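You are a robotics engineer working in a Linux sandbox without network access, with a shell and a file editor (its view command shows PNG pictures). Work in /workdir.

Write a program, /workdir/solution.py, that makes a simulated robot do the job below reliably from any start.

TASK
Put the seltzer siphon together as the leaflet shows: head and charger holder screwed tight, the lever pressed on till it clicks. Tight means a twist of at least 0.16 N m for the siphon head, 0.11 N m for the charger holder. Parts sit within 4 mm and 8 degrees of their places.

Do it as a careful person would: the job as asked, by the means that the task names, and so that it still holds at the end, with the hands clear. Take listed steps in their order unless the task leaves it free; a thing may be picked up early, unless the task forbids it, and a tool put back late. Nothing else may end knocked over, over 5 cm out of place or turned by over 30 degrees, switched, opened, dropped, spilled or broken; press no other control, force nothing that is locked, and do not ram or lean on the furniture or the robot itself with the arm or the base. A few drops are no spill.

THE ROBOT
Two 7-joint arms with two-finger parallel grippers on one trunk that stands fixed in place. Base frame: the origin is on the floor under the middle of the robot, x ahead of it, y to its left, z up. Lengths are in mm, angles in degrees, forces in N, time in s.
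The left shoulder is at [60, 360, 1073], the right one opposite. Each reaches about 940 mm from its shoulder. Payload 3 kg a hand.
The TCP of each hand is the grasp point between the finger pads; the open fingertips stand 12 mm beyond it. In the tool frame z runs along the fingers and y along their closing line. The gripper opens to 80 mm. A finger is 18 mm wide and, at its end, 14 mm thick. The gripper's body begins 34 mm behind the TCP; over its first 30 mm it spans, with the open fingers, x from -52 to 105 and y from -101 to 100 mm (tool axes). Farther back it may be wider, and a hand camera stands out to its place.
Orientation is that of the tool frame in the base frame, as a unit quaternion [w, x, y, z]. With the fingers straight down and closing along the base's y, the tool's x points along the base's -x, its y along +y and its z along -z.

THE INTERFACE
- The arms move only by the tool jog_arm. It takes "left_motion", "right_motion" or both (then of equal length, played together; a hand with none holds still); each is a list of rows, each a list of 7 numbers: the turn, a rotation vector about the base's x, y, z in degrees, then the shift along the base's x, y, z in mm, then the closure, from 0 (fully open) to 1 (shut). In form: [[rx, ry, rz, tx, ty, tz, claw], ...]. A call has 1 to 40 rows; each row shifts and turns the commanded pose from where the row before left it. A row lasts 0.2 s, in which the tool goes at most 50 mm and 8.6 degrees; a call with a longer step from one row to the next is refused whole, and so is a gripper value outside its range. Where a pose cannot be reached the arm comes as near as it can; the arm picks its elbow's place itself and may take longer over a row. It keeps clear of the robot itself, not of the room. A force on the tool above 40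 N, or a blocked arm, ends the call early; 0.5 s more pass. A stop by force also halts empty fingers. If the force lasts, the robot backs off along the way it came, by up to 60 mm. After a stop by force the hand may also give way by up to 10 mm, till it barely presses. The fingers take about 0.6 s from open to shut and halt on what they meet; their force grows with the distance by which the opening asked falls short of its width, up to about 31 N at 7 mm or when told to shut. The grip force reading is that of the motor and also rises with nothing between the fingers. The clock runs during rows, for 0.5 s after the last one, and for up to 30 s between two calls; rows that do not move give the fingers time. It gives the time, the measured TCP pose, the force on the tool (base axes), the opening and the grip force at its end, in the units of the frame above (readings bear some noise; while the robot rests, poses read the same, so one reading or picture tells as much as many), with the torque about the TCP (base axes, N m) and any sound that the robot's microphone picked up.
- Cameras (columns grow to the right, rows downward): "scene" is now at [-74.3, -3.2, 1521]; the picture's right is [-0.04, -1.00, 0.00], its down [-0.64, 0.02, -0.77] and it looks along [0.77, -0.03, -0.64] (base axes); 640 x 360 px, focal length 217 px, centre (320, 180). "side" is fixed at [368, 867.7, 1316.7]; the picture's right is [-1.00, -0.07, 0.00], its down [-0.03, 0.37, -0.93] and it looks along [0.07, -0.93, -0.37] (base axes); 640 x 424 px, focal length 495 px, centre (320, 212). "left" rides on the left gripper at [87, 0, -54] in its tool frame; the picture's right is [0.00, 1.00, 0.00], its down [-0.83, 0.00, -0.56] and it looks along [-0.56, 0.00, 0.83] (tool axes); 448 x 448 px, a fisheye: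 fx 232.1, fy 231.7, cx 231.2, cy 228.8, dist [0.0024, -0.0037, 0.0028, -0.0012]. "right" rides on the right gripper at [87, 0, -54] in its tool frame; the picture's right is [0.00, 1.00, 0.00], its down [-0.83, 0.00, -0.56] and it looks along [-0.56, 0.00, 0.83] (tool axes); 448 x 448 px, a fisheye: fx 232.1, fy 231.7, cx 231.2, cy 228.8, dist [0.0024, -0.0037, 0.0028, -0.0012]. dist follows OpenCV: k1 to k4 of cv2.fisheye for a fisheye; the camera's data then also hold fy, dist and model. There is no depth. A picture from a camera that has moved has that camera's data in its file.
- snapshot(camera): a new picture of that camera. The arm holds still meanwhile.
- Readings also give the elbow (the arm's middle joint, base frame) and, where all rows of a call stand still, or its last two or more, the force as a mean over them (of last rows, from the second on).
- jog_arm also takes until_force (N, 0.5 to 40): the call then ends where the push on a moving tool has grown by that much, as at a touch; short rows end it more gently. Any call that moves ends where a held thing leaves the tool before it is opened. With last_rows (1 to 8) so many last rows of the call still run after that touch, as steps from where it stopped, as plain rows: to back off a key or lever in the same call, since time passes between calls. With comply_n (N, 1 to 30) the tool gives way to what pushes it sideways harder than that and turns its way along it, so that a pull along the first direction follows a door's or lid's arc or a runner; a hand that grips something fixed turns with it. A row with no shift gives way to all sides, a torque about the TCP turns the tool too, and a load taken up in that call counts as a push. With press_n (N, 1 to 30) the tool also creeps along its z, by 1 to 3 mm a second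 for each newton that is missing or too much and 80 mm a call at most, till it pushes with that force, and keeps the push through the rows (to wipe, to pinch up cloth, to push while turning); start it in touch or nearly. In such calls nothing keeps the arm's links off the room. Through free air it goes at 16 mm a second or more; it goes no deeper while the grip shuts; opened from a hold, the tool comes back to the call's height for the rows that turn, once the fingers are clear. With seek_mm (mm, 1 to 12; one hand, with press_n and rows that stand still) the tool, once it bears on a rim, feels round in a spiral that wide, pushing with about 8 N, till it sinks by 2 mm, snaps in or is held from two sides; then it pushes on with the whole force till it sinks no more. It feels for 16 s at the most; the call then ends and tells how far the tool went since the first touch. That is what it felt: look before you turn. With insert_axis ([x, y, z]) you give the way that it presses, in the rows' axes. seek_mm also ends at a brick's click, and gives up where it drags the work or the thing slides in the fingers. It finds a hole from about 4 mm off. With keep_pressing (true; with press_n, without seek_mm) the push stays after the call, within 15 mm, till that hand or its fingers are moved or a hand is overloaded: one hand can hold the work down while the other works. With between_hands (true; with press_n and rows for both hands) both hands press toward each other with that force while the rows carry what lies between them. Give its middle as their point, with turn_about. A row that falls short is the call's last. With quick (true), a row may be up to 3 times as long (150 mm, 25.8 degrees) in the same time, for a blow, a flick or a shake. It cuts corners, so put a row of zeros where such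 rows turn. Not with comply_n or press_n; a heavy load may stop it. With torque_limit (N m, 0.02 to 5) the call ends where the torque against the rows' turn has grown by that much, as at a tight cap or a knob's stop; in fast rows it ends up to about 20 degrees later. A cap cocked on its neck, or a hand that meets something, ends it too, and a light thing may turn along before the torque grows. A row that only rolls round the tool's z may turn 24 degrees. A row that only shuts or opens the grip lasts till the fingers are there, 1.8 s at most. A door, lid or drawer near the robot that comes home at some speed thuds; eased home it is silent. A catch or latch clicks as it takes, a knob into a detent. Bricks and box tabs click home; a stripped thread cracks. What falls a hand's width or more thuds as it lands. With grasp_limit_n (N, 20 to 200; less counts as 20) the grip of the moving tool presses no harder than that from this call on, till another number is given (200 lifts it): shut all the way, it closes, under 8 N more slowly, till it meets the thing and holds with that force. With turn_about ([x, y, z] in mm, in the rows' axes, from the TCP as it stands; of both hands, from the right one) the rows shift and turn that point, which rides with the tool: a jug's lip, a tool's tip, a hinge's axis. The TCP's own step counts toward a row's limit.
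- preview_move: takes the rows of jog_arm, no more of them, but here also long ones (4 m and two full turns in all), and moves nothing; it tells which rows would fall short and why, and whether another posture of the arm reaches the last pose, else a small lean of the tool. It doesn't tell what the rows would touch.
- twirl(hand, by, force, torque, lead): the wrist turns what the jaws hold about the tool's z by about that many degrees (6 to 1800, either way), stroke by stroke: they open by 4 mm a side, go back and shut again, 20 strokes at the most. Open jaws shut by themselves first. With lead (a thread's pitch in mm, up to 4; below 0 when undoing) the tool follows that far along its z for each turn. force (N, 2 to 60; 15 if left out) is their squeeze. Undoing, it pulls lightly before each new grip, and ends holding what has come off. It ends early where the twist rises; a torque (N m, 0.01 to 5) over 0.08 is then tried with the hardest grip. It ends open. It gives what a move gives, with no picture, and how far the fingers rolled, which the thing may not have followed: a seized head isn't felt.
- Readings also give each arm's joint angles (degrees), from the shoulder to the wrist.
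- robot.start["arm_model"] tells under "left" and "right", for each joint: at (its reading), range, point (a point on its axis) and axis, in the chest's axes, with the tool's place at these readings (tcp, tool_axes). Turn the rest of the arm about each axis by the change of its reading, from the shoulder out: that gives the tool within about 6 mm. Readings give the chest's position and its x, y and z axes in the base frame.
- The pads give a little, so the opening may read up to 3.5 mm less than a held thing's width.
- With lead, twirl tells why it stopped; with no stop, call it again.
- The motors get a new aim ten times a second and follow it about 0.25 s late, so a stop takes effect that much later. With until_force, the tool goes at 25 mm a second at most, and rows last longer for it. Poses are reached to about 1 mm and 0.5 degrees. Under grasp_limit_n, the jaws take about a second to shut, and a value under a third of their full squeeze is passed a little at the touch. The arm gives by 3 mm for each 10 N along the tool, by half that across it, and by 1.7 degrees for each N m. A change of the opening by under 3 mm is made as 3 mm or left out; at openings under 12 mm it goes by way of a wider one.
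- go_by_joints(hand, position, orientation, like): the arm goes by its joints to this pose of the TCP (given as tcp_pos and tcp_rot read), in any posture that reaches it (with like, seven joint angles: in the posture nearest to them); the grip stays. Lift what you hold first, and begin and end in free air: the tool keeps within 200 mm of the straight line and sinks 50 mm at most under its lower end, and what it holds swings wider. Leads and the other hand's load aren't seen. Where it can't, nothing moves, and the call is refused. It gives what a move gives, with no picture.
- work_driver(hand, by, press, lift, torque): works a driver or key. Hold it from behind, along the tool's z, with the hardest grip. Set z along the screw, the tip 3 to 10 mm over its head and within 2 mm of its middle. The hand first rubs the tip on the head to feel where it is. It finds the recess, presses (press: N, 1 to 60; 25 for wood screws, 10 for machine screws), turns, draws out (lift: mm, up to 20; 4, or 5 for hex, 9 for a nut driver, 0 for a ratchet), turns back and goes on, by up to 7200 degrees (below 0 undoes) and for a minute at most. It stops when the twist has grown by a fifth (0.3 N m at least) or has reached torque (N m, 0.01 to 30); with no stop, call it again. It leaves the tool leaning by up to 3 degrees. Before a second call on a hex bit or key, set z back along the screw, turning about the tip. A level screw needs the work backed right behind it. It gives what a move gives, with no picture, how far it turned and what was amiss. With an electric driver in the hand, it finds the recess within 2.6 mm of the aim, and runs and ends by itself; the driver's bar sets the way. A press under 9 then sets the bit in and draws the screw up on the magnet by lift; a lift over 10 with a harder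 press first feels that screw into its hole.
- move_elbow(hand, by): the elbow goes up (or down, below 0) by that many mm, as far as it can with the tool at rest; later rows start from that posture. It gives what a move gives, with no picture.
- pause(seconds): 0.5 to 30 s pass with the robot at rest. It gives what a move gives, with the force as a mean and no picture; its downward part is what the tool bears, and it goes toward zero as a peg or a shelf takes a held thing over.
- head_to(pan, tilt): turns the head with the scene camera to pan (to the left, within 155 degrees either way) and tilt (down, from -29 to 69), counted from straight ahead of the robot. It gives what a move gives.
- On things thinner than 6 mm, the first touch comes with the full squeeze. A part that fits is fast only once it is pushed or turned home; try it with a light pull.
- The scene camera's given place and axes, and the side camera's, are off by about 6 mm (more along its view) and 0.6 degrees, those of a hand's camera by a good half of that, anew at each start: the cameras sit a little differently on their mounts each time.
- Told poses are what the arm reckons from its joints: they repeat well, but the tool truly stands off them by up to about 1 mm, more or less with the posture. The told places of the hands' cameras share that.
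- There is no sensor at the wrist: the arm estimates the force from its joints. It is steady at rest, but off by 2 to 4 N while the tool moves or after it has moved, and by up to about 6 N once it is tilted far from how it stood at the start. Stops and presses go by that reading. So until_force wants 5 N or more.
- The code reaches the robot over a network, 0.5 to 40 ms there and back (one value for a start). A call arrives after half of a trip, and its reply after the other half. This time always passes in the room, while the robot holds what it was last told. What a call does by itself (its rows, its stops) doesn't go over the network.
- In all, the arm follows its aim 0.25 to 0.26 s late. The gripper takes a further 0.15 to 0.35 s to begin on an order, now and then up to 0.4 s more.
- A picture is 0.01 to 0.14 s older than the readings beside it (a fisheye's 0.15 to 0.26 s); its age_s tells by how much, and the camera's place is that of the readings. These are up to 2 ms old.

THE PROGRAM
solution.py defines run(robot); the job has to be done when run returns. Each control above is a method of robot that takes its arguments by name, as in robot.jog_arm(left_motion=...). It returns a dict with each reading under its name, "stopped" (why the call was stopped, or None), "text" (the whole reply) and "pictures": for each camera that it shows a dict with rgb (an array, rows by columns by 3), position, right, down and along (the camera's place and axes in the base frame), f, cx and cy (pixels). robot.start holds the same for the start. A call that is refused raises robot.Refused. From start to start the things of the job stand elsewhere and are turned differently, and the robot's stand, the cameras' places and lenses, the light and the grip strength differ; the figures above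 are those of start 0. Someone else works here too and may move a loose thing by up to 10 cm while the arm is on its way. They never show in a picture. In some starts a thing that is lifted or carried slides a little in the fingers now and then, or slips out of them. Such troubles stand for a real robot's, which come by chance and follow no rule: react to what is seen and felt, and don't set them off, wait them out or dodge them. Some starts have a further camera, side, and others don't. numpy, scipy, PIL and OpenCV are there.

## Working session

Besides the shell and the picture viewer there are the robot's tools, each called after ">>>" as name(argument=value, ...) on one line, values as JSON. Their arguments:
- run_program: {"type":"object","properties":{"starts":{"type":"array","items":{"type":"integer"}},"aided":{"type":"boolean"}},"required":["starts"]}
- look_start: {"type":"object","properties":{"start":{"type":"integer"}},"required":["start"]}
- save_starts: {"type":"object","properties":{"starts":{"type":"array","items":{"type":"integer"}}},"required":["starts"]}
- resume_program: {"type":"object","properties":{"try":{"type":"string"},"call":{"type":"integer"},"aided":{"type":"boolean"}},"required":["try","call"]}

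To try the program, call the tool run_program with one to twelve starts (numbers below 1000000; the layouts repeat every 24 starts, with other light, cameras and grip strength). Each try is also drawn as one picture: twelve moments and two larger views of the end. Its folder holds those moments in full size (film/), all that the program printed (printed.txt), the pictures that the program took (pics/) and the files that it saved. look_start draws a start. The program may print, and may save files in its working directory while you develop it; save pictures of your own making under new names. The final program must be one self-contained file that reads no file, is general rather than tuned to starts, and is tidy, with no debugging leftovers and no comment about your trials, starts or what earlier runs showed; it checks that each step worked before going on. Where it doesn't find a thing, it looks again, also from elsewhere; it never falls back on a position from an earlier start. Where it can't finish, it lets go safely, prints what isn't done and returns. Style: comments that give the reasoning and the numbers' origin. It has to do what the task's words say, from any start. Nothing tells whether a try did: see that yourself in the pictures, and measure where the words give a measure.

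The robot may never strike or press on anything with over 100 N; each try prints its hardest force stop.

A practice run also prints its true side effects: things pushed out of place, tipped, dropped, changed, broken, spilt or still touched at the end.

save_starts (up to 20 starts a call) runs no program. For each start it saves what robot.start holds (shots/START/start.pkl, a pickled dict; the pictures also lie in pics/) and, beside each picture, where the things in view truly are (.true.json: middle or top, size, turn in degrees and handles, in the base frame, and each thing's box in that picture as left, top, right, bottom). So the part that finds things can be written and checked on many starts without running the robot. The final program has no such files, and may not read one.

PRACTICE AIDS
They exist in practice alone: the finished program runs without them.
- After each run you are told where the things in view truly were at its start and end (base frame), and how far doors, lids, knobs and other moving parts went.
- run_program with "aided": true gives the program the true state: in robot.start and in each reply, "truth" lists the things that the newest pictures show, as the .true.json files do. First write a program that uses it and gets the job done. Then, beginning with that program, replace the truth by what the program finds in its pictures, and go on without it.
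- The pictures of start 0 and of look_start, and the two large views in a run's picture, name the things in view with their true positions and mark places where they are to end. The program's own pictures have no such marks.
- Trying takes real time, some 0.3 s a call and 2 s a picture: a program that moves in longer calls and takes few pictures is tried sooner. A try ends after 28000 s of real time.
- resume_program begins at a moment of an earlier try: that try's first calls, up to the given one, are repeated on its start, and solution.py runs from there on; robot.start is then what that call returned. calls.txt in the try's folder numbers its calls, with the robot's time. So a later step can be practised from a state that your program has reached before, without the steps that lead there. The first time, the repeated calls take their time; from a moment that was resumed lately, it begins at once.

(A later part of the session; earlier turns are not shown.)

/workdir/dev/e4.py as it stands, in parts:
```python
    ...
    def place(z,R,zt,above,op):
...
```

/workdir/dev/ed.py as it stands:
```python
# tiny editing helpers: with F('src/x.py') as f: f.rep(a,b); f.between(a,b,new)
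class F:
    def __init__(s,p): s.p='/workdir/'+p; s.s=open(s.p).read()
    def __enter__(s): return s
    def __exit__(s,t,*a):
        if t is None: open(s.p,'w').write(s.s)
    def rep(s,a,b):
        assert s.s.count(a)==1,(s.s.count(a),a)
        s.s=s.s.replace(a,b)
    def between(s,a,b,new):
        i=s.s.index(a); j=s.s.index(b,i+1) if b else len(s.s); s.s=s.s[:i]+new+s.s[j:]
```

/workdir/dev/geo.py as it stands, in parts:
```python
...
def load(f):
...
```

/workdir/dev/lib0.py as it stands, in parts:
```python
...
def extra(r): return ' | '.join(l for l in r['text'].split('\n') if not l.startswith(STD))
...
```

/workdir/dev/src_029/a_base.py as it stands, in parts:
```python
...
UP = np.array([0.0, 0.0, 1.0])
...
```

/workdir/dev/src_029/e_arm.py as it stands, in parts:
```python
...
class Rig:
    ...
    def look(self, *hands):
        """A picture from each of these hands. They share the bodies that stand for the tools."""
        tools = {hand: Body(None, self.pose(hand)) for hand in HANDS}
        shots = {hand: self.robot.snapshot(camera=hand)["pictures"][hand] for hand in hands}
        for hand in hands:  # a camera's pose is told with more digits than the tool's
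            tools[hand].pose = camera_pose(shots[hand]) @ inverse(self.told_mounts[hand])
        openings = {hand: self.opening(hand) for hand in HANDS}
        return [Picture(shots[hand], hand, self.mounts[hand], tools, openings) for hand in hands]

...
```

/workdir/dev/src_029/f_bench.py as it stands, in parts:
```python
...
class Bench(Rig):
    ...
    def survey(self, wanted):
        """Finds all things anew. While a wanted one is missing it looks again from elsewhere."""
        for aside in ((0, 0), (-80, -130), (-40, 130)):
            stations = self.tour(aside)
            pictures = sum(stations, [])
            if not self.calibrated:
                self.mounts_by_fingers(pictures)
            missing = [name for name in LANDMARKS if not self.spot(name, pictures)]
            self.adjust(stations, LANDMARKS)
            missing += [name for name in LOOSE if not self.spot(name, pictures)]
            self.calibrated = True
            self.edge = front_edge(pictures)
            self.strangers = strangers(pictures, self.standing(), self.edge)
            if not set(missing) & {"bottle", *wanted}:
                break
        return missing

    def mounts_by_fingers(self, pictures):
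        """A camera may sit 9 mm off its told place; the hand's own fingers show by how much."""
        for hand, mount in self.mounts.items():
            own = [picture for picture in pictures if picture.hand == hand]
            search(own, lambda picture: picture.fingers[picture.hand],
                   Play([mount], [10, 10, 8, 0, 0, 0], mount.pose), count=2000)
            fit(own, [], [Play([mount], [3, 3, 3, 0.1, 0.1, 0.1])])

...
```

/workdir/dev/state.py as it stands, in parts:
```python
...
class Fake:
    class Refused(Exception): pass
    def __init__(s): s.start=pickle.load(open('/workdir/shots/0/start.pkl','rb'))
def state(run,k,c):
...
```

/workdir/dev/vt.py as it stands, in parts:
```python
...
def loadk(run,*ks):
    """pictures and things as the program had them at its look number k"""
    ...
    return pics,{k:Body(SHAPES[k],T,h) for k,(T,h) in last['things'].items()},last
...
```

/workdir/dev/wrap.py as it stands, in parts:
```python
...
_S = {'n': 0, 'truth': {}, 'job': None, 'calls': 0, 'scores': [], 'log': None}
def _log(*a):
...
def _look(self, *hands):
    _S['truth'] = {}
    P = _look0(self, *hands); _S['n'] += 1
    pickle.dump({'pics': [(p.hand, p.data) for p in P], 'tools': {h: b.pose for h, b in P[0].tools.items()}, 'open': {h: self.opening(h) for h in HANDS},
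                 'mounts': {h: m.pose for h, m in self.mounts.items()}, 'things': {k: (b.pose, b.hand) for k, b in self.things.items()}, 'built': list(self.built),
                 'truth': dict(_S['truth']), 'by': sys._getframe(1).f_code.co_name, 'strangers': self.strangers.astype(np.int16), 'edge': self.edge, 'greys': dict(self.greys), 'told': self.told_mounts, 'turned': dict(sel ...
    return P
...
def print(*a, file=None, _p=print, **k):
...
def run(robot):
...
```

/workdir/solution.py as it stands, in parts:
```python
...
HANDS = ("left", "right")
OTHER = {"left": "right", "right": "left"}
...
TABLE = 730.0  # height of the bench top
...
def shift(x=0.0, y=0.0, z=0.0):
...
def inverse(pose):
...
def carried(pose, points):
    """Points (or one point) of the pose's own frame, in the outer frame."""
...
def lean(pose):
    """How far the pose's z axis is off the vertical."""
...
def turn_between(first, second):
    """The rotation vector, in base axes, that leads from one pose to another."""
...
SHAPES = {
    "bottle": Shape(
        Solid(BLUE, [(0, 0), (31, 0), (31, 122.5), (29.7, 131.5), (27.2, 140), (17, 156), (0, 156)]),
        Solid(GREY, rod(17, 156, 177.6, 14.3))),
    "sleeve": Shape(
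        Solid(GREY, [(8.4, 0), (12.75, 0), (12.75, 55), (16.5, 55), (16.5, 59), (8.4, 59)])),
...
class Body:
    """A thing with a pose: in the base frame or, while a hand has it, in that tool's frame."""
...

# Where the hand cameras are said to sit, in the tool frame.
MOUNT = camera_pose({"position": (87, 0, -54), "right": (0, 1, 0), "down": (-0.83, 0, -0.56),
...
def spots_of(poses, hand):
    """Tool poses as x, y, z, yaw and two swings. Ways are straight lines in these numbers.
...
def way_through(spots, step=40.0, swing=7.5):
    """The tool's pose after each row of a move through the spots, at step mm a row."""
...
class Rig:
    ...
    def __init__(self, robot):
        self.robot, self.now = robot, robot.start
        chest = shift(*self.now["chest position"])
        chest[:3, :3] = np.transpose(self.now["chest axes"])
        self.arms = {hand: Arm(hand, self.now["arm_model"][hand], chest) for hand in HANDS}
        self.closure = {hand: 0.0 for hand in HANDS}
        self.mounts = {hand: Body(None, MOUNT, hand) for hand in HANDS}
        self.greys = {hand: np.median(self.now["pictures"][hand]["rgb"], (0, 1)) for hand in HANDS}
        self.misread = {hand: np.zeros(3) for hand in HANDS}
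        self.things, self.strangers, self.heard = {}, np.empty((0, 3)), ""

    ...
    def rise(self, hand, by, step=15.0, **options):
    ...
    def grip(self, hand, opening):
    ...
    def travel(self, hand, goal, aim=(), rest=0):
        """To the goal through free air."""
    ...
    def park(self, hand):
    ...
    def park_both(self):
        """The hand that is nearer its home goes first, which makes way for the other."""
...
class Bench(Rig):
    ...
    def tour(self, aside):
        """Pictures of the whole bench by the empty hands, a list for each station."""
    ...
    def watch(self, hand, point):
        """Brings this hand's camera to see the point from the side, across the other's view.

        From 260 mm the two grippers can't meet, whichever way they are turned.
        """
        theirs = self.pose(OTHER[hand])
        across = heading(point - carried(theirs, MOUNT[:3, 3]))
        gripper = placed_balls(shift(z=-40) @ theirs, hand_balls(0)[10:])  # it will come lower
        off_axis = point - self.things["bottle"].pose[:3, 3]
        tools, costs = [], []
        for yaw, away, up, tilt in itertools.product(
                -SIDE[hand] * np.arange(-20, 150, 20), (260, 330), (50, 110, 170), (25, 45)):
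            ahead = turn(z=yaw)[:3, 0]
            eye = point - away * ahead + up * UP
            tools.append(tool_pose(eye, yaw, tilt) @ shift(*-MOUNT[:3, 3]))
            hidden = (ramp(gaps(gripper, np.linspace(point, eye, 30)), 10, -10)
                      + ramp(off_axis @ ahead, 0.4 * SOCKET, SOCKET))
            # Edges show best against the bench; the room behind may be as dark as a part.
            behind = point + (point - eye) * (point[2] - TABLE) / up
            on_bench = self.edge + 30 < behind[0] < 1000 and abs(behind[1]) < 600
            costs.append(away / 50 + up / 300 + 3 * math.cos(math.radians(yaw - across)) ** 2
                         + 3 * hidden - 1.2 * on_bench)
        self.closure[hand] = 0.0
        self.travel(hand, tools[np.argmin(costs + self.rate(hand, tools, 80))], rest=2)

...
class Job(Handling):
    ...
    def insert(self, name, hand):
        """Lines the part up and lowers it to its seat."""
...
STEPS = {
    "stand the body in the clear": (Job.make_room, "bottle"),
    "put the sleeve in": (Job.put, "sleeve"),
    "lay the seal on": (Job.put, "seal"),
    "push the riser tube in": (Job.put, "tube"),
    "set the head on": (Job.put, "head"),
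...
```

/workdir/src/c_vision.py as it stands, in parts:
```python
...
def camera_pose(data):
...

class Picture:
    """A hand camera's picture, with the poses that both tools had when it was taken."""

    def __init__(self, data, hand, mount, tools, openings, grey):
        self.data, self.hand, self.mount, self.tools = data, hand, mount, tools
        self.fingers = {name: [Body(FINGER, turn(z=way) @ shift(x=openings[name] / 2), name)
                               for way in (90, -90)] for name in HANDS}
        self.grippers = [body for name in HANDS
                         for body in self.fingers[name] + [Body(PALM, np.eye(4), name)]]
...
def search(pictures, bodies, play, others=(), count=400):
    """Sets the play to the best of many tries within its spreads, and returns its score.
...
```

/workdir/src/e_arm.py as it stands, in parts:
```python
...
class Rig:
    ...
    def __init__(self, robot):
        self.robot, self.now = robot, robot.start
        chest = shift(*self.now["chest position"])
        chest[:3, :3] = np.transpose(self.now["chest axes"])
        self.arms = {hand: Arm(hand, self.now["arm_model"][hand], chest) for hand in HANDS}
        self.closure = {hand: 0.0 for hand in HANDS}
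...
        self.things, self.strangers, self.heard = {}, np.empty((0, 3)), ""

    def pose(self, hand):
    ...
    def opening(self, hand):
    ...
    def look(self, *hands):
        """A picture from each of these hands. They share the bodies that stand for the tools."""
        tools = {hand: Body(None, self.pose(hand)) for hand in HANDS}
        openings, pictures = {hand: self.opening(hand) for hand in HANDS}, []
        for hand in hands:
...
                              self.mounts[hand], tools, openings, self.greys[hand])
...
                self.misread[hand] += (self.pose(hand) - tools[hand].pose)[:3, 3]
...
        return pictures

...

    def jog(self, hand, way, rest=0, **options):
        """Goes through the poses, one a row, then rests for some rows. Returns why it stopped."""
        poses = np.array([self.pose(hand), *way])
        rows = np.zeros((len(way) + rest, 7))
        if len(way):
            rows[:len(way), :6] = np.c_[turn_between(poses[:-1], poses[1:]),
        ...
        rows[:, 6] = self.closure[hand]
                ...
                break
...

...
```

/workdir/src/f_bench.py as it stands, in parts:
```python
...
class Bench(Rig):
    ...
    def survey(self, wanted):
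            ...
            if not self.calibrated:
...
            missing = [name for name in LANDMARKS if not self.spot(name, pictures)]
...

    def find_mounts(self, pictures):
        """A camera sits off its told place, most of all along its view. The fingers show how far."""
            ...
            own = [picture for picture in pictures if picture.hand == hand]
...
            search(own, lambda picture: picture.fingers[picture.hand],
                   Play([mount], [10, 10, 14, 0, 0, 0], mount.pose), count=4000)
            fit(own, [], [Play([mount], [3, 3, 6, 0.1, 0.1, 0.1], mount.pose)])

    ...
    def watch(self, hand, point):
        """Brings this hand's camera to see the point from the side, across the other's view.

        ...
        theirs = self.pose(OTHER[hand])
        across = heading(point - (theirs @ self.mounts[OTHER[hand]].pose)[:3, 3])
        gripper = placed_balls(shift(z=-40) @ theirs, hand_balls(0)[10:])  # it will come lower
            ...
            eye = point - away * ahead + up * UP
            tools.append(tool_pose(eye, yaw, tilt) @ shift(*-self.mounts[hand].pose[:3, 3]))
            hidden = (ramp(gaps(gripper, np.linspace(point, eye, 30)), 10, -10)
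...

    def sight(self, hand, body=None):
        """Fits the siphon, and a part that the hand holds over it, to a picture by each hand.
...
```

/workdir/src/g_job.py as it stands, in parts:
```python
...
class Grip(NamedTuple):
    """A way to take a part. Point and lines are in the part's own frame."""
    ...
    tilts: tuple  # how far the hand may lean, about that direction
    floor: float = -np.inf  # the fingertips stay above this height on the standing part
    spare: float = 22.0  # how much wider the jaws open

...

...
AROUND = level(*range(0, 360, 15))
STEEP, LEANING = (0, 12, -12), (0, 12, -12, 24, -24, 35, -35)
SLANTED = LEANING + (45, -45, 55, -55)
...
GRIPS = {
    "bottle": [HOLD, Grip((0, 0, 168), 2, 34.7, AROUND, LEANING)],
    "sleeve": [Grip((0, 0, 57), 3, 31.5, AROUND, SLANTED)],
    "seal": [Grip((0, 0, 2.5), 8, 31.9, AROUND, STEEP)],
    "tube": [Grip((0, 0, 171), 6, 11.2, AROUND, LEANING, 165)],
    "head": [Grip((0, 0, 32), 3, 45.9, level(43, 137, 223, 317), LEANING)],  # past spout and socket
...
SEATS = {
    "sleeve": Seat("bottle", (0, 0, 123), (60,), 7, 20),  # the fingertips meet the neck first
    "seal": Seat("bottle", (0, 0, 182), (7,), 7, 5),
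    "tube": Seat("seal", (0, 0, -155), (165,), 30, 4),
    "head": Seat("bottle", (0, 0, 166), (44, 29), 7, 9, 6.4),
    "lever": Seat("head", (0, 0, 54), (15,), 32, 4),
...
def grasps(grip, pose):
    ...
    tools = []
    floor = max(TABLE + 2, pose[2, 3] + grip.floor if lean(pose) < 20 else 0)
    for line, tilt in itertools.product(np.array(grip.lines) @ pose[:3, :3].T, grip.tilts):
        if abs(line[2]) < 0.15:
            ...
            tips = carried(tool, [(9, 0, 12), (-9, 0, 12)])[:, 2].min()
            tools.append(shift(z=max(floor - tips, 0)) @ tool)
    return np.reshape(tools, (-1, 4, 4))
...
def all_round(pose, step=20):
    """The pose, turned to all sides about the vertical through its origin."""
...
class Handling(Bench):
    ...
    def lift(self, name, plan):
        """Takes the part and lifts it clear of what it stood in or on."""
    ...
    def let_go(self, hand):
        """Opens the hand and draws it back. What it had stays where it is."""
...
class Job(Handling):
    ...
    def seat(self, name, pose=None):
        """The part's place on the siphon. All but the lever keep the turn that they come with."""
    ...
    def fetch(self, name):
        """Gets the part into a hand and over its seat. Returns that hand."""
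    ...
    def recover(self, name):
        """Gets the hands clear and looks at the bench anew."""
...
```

View /workdir/dev/v.png

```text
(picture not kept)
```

```bash
cd /workdir; cat > /tmp/e.py <<'E'
import sys; sys.path.insert(0,'/workdir/dev')
from ed import F
with F('src/c_vision.py') as f:
    f.between('# Where the hand cameras are said to sit','class Picture:','')
with F('src/e_arm.py') as f:
    f.between('''        self.mounts = {hand: Body(None, MOUNT''','''        self.things, self.strangers''','''        shots = {hand: self.now["pictures"][hand] for hand in HANDS}
        self.misread, self.told_mounts = {hand: np.zeros(3) for hand in HANDS}, {}
        self.mounts = {hand: Body(None, inverse(self.pose(hand)) @ camera_pose(shot), hand)
                       for hand, shot in shots.items()}
        self.greys = {hand: np.median(shot["rgb"], (0, 1)) for hand, shot in shots.items()}
''')
    f.between('''        shots = {hand: self.robot.snapshot''','''    def jog(''','''        openings, pictures = {hand: self.opening(hand) for hand in HANDS}, []
        for hand in hands:
            picture = Picture(self.robot.snapshot(camera=hand)["pictures"][hand], hand,
                              self.mounts[hand], tools, openings, self.greys[hand])
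            self.greys[hand] = picture.grey
            if self.told_mounts:
                self.steady(picture)
                self.misread[hand] += (self.pose(hand) - tools[hand].pose)[:3, 3]
            pictures.append(picture)
        return pictures

    def steady(self, picture):
        """Takes the tool's pose from the camera's, since its own reading is a millimetre off."""
        told = self.told_mounts[picture.hand]
        picture.tools[picture.hand].pose = camera_pose(picture.data) @ inverse(told)

''')
with F('src/f_bench.py') as f:
    f.rep("self.mounts_by_fingers(pictures)","self.find_mounts(pictures)")
    f.rep("def mounts_by_fingers","def find_mounts")
    f.rep('''            search(own, lambda''','''            # The error of the tool's reading doesn't turn with the hand, so it averages out.
            mount.pose = self.told_mounts[hand] = np.mean(
                [inverse(each.tools[hand].pose) @ camera_pose(each.data) for each in own], 0)
            for picture in own:
                self.steady(picture)
            search(own, lambda''')
    f.rep("[9, 9, 20, 0, 0, 0]","[10, 10, 14, 0, 0, 0]")
    f.rep("carried(theirs, MOUNT[:3, 3])","(theirs @ self.mounts[OTHER[hand]].pose)[:3, 3]")
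    f.rep("shift(*-MOUNT[:3, 3])","shift(*-self.mounts[hand].pose[:3, 3])")
with F('dev/vt.py') as f:
    f.s+='MOUNT = camera_pose({"position": (87, 0, -54), "right": (0, 1, 0), "down": (-0.83, 0, -0.56), "along": (-0.56, 0, 0.83)})\n'
with F('dev/wrap.py') as f:
    f.rep("'greys': dict(self.greys),","'greys': dict(self.greys), 'told': self.told_mounts, 'turned': dict(self.turned),")
E
python3 /tmp/e.py; cat dev/build.py
cat > dev/resume.py <<'E'
# resume.py 030s15 k [extra.py]: builds a solution.py that takes up the job with the knowledge of look k
import sys,subprocess,base64,zlib
from vt import *
_,B,d=loadk(sys.argv[1].replace('s','_start'),int(sys.argv[2])); st=pickle.load(open('/workdir/shots/0/start.pkl','rb'))
def plain(x):
    if isinstance(x,dict): return {k:plain(v) for k,v in x.items()}
    if isinstance(x,(list,tuple)): return [plain(v) for v in x]
    return x.tolist() if hasattr(x,'tolist') else x
S=plain({k:d.get(k) for k in ('mounts','things','built','strangers','edge','greys','told','turned')}); S['told']=S['told'] or {h:MOUNT.tolist() for h in HANDS}
S['start']=plain({k:st[k] for k in ('arm_model','chest position','chest axes')})
code='''
import base64, zlib
_R = pickle.loads(zlib.decompress(base64.b64decode(%r)))
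_init = Job.__init__
def _resumed(self, robot):
    r = dict(robot.pause(seconds=0.5)); r.update(_R['start']); r['pictures'] = {h: robot.snapshot(camera=h)['pictures'][h] for h in HANDS}; robot.start = r
    _init(self, robot); _S['job'] = self
    for h in HANDS: self.mounts[h].pose = np.array(_R['mounts'][h]); self.told_mounts[h] = np.array(_R['told'][h]); self.greys[h] = np.array(_R['greys'][h]); self.closure[h] = 1 - self.opening(h) / 80
    self.things = {k: Body(SHAPES[k], np.array(T), h) for k, (T, h) in _R['things'].items()}
    self.built, self.edge, self.strangers, self.calibrated = _R['built'], _R['edge'], np.array(_R['strangers'], float), True
    self.turned = _R['turned'] or self.turned; self.stand = self.things['bottle'].middle
    for k, (step, n) in list(STEPS.items())[:-1]:
        if n in self.built and (step is not Job.screw or n != self.built[-1] or self.turned[n] > 700): del STEPS[k]
Job.__init__ = _resumed
'''%base64.b64encode(zlib.compress(pickle.dumps(S))).decode()
open('/tmp/res.py','w').write(open('/workdir/dev/wrap.py').read()+code+''.join(open(a).read() for a in sys.argv[3:]))
subprocess.run(['python3','/workdir/dev/build.py','/tmp/res.py'],cwd='/workdir'); print(d['built'],d['by'])
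E
grep -n "take tube" -B5 runs/030_start15/log.txt | head -6 | cut -c1-120; sed -n '80,95p' runs/030_start15/calls.txt | tr '\n' ';'; grep -E "^(9[3-5]) " runs/030_start15/reads.txt | sed -E 's/left_joint.*//' | cut -c1-230
```

```text
import glob,sys
def source(dev=None):
    s=''.join(open(f).read() for f in sorted(glob.glob('/workdir/src/*.py')))
    return s.rstrip()+'\n'+(open(dev).read() if dev else '')
if __name__=='__main__':
    open('/workdir/solution.py','w').write(source(sys.argv[1] if len(sys.argv)>1 else None))
22-c79 t145  sank [np.float64(1.5)] at [616.9  -0.8 924.3 -40.2   0.   -0. ] op 31.5
23-c83 t148  sight k20 bottle err[-0.9  0.7 -0.2] |  [0.92]
24-c83 t148  inspect seal err[-0.5  0.5  0.5] True off [-0.5 -0.2 -0.9] turn 0.6 [0.96]
25-c87 t160  confirm k21 l tube err[-0.7  0.4 -0.2] [0.61]
26-c90 t163  confirm k22 l tube err[-1.1  0.7 -0.2] [0.82]
27:c92 t166 take tube left cost 0.1 at [ 807.8  213.1  912.7 -185.4   -0.1    0.5] op 11.2 34.6
80 146.1 s jog_arm;81 147.6 s jog_arm;82 147.7 s snapshot;83 147.7 s snapshot;84 150.8 s jog_arm;85 153.8 s jog_arm;86 159.9 s jog_arm;87 160.0 s snapshot;88 160.8 s jog_arm;89 163.3 s jog_arm;90 163.3 s snapshot;91 164.1 s jog_arm;92 165.8 s jog_arm;93 167.3 s jog_arm;94 170.9 s jog_arm;95 172.4 s jog_arm;93 jog_arm time 167.3 left_tcp_pos [809.4, 213.3, 961.7] left_tcp_rot [-0.001, 0.999, -0.047, 0.003] left_contact_force [0.1, -0.2, 0.3] left_moment [0.02, 0.02, 0.0] left_opening 11.2 left_grip_force 34.3 
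94 jog_arm time 170.9 left_tcp_pos [614.2, 101.5, 1079.9] left_tcp_rot [0.0, 0.605, 0.796, 0.004] left_contact_force [-0.4, -1.5, 1.1] left_moment [0.2, -0.1, -0.01] left_opening 0.0 left_grip_force 26.3 
95 jog_arm time 172.4 left_tcp_pos [614.4, 101.6, 1079.8] left_tcp_rot [0.0, 0.605, 0.796, 0.004] left_contact_force [0.2, -0.4, -0.5] left_mean force [-0.07, -0.9, -0.03] left_moment [0.09, 0.0, -0.04] left_opening 19.9 left_grip
```

```bash
cd /workdir/dev; cat > /tmp/x.py <<'E'
GRIPS['tube']=[Grip((0,0,147.5),0,7.6,AROUND,STEEP,spare=36)]
def _t(job,name):
    h=job.fetch(name); job.watch(OTHER[h], job.seat(name)[:3,3]+165*UP); job.sight(h,job.things[name]); print('held',job.opening(h))
def _run(robot):
    job=Job(robot)
    try: _t(job,'tube')
    except Trouble as e: print(e)
E
python3 resume.py 030s15 21 /tmp/x.py
```

```text
['bottle', 'sleeve', 'seal'] confirm
```

>>> resume_program(try="030_start15", call=85, aided=true)

```text
start 15: the program ran to its end; ended at 177 s after 15 calls; force stops 0; side effects: ss riser is still touched; picture: runs/031_start15/film.png
truly, at the start (base frame, mm): siphon body middle [609.0, 29.0, 819.0], turned 158.0 degrees; neck sleeve middle [829.0, 265.0, 779.0], turned -110.0 degrees; red seal middle [688.0, 117.0, 752.0], turned -123.0 degrees; riser tube middle [810.0, 213.0, 825.0], turned -110.0 degrees; soda charger middle [741.0, -27.0, 762.0], turned 37.0 degrees; siphon head middle [666.0, -334.0, 762.0], turned 151.0 degrees; siphon lever middle [626.0, -126.0, 738.0], turned 175.0 degrees; charger holder middle [827.0, 41.0, 746.0], turned 137.0 degrees; drying peg middle [688.0, 117.0, 743.0], turned -123.0 degrees; gold-rimmed coupe middle [735.0, 455.0, 774.0], turned -90.0 degrees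; drying block middle [810.0, 213.0, 750.0], turned -110.0 degrees; gold-rimmed coupe middle [635.0, 550.0, 774.0], turned -90.0 degrees
truly, at the end (base frame, mm): siphon body middle [618.0, -2.0, 819.0], turned -113.0 degrees; neck sleeve middle [618.0, -2.0, 882.0], turned -81.0 degrees; red seal middle [617.0, -2.0, 914.0], turned -170.0 degrees; riser tube middle [617.0, -1.0, 1027.0], turned 59.0 degrees; soda charger middle [741.0, -27.0, 762.0], turned 37.0 degrees; siphon head middle [666.0, -334.0, 762.0], turned 151.0 degrees; siphon lever middle [626.0, -126.0, 738.0], turned 175.0 degrees; charger holder middle [827.0, 41.0, 746.0], turned 137.0 degrees; drying peg middle [688.0, 117.0, 743.0], turned -123.0 degrees; drying block middle [810.0, 213.0, 750.0], turned -110.0 degrees; dark shelf ring middle [660.0, -500.0, 747.0], turned -90.0 degrees
held 7.7
```

```bash
cd /workdir/dev; cut -c1-220 ../runs/031_start15/log.txt | head -6; python3 k2.py 031s15:3:all 031s15:2:all
```

```text
c5 t161  confirm k1 l tube err[-1.   0.6 -0.2] [0.82]
c8 t164  confirm k2 l tube err[-2.2  0.7 -0.2] [0.9]
c10 t167 take tube left cost 1.0 at [ 807.7  213.6  883.7 -185.6   -0.1    0.3] op 7.3 34.1
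c15 t177  sight k3 bottle err[-0.7  0.5 -0.2] | tube err[-0.6  0.1  0.8] lean 0.8/1 slid [-0.9  0.3 -1.8 -0.7  0.1  0. ] [0.92, 0.91, 0.91]
c15 t177 PRINT held 7.7
c15 t177 final {'bottle': ([618.0, -2.0, 819.0], -113.0, 0), 'sleeve': ([618.0, -2.0, 882.0], -81.0, 0), 'seal': ([617.0, -2.0, 914.0], -170.0, 0), 'tube': ([617.0, -1.0, 1027.0], 59.0, 1), 'charger': ([741.0, -27.0, 762
```

View /workdir/dev/v.png

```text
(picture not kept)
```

```bash
cd /workdir/dev; sed -i '1d' /tmp/x.py; python3 resume.py 030s15 21 /tmp/x.py
```

```text
['bottle', 'sleeve', 'seal'] confirm
```

>>> resume_program(try="030_start15", call=85, aided=true)

```text
start 15: the program ran to its end; ended at 176 s after 15 calls; force stops 0; side effects: ss riser is still touched; picture: runs/032_start15/film.png
truly, at the start (base frame, mm): siphon body middle [609.0, 29.0, 819.0], turned 158.0 degrees; neck sleeve middle [829.0, 265.0, 779.0], turned -110.0 degrees; red seal middle [688.0, 117.0, 752.0], turned -123.0 degrees; riser tube middle [810.0, 213.0, 825.0], turned -110.0 degrees; soda charger middle [741.0, -27.0, 762.0], turned 37.0 degrees; siphon head middle [666.0, -334.0, 762.0], turned 151.0 degrees; siphon lever middle [626.0, -126.0, 738.0], turned 175.0 degrees; charger holder middle [827.0, 41.0, 746.0], turned 137.0 degrees; drying peg middle [688.0, 117.0, 743.0], turned -123.0 degrees; gold-rimmed coupe middle [735.0, 455.0, 774.0], turned -90.0 degrees; drying block middle [810.0, 213.0, 750.0], turned -110.0 degrees; gold-rimmed coupe middle [635.0, 550.0, 774.0], turned -90.0 degrees
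truly, at the end (base frame, mm): siphon body middle [618.0, -2.0, 819.0], turned -113.0 degrees; neck sleeve middle [618.0, -2.0, 882.0], turned -81.0 degrees; red seal middle [617.0, -2.0, 914.0], turned -170.0 degrees; riser tube middle [618.0, -4.0, 1032.0], turned 40.0 degrees; soda charger middle [741.0, -27.0, 762.0], turned 37.0 degrees; siphon head middle [666.0, -334.0, 762.0], turned 151.0 degrees; siphon lever middle [626.0, -126.0, 738.0], turned 175.0 degrees; charger holder middle [827.0, 41.0, 746.0], turned 137.0 degrees; drying peg middle [688.0, 117.0, 743.0], turned -123.0 degrees
held 11.2
```

```bash
cd /workdir; cat > /tmp/e.py <<'E'
import sys; sys.path.insert(0,'/workdir/dev')
from ed import F
with F('src/g_job.py') as f:
    f.rep('''    floor: float = -np.inf  # the fingertips stay above this height on the standing part
''','')
    f.rep('''[Grip((0, 0, 57), 3, 31.5, AROUND, SLANTED)],''','''[Grip((0, 0, 40), 4, 25.3, AROUND, SLANTED, spare=26)],  # under the flange''')
    f.rep('''[Grip((0, 0, 171), 6, 11.2, AROUND, LEANING, 165)],''','''[Grip((0, 0, 142.5), 5, 7.5, AROUND, SLANTED, spare=38)],  # under the flange''')
    f.rep('''    floor = max(TABLE + 2, pose[2, 3] + grip.floor if lean(pose) < 20 else 0)
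''','')
    f.rep("max(floor - tips, 0)","max(TABLE + 2 - tips, 0)")
E
python3 /tmp/e.py; cat > dev/drop1.py <<'E'
def _run(robot):
    job=Job(robot); _S['job']=job; job.recover('bottle'); rng=np.random.default_rng(int(abs(robot.start['left_tcp_pos'][0]*10)))
    for name in SEATS:
        try:
            job.park_both(); body=job.things[name]
            seats=all_round(job.things['bottle'].pose@shift(z=182 if name in('sleeve','seal','tube') else 225))
            plan=job.plan(name,body.pose,GRIPS[name][:1],seats,20,job.siphon)
            if plan.cost==np.inf: continue
            job.lift(name,plan); h=plan.hand; got=[]; jog=job.jog; job.jog=lambda hand,way,*a,**k: got.append(way) or 'x'
            try: job.travel(h,shift(z=20)@plan.place@plan.grasp)
            except Trouble: pass
            del job.jog
            step=rng.choice([40,15]); way=way_through(spots_of([job.pose(h),*got[0]],h),step+1); f=rng.choice([.1,.45,.8]); n=max(int(len(way)*f),1)
            poses=np.array([job.pose(h),*way[:n+2]]); rows=np.c_[turn_between(poses[:-1],poses[1:]),np.diff(poses[:,:3,3],axis=0),np.ones(len(poses)-1)]
            job.closure[h]=rows[n-1:,6]=max(1-(job.opening(h)+30)/80,0)
            at=poses[n]@body.pose
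            for i in range(0,len(rows),40): job.now=robot.jog_arm(**{h+'_motion':rows[i:i+40].tolist()})
            del job.things[name]; job.now=robot.pause(seconds=6); job.rise(h,40); job.park(h)
            _log('DROP',name,'v',step*5,'at',carried(at,body.shape.middle)[:2].round().tolist(),'h %.0f'%(carried(at,body.shape.points)[:,2].min()-TABLE),'edge',job.edge)
        except Exception as e:
            _log('ERR',name,repr(e)[:100])
            for h in HANDS: job.let_go(h)
    job.things={k:job.things[k] for k in('bottle','rack','peg')}; _log('LAST',_S['n']); job.tour((0,0))
E
cat dev/wrap.py dev/drop1.py > /tmp/w.py; python3 dev/build.py /tmp/w.py; python3 -m py_compile solution.py
```

```text
(no output)
```

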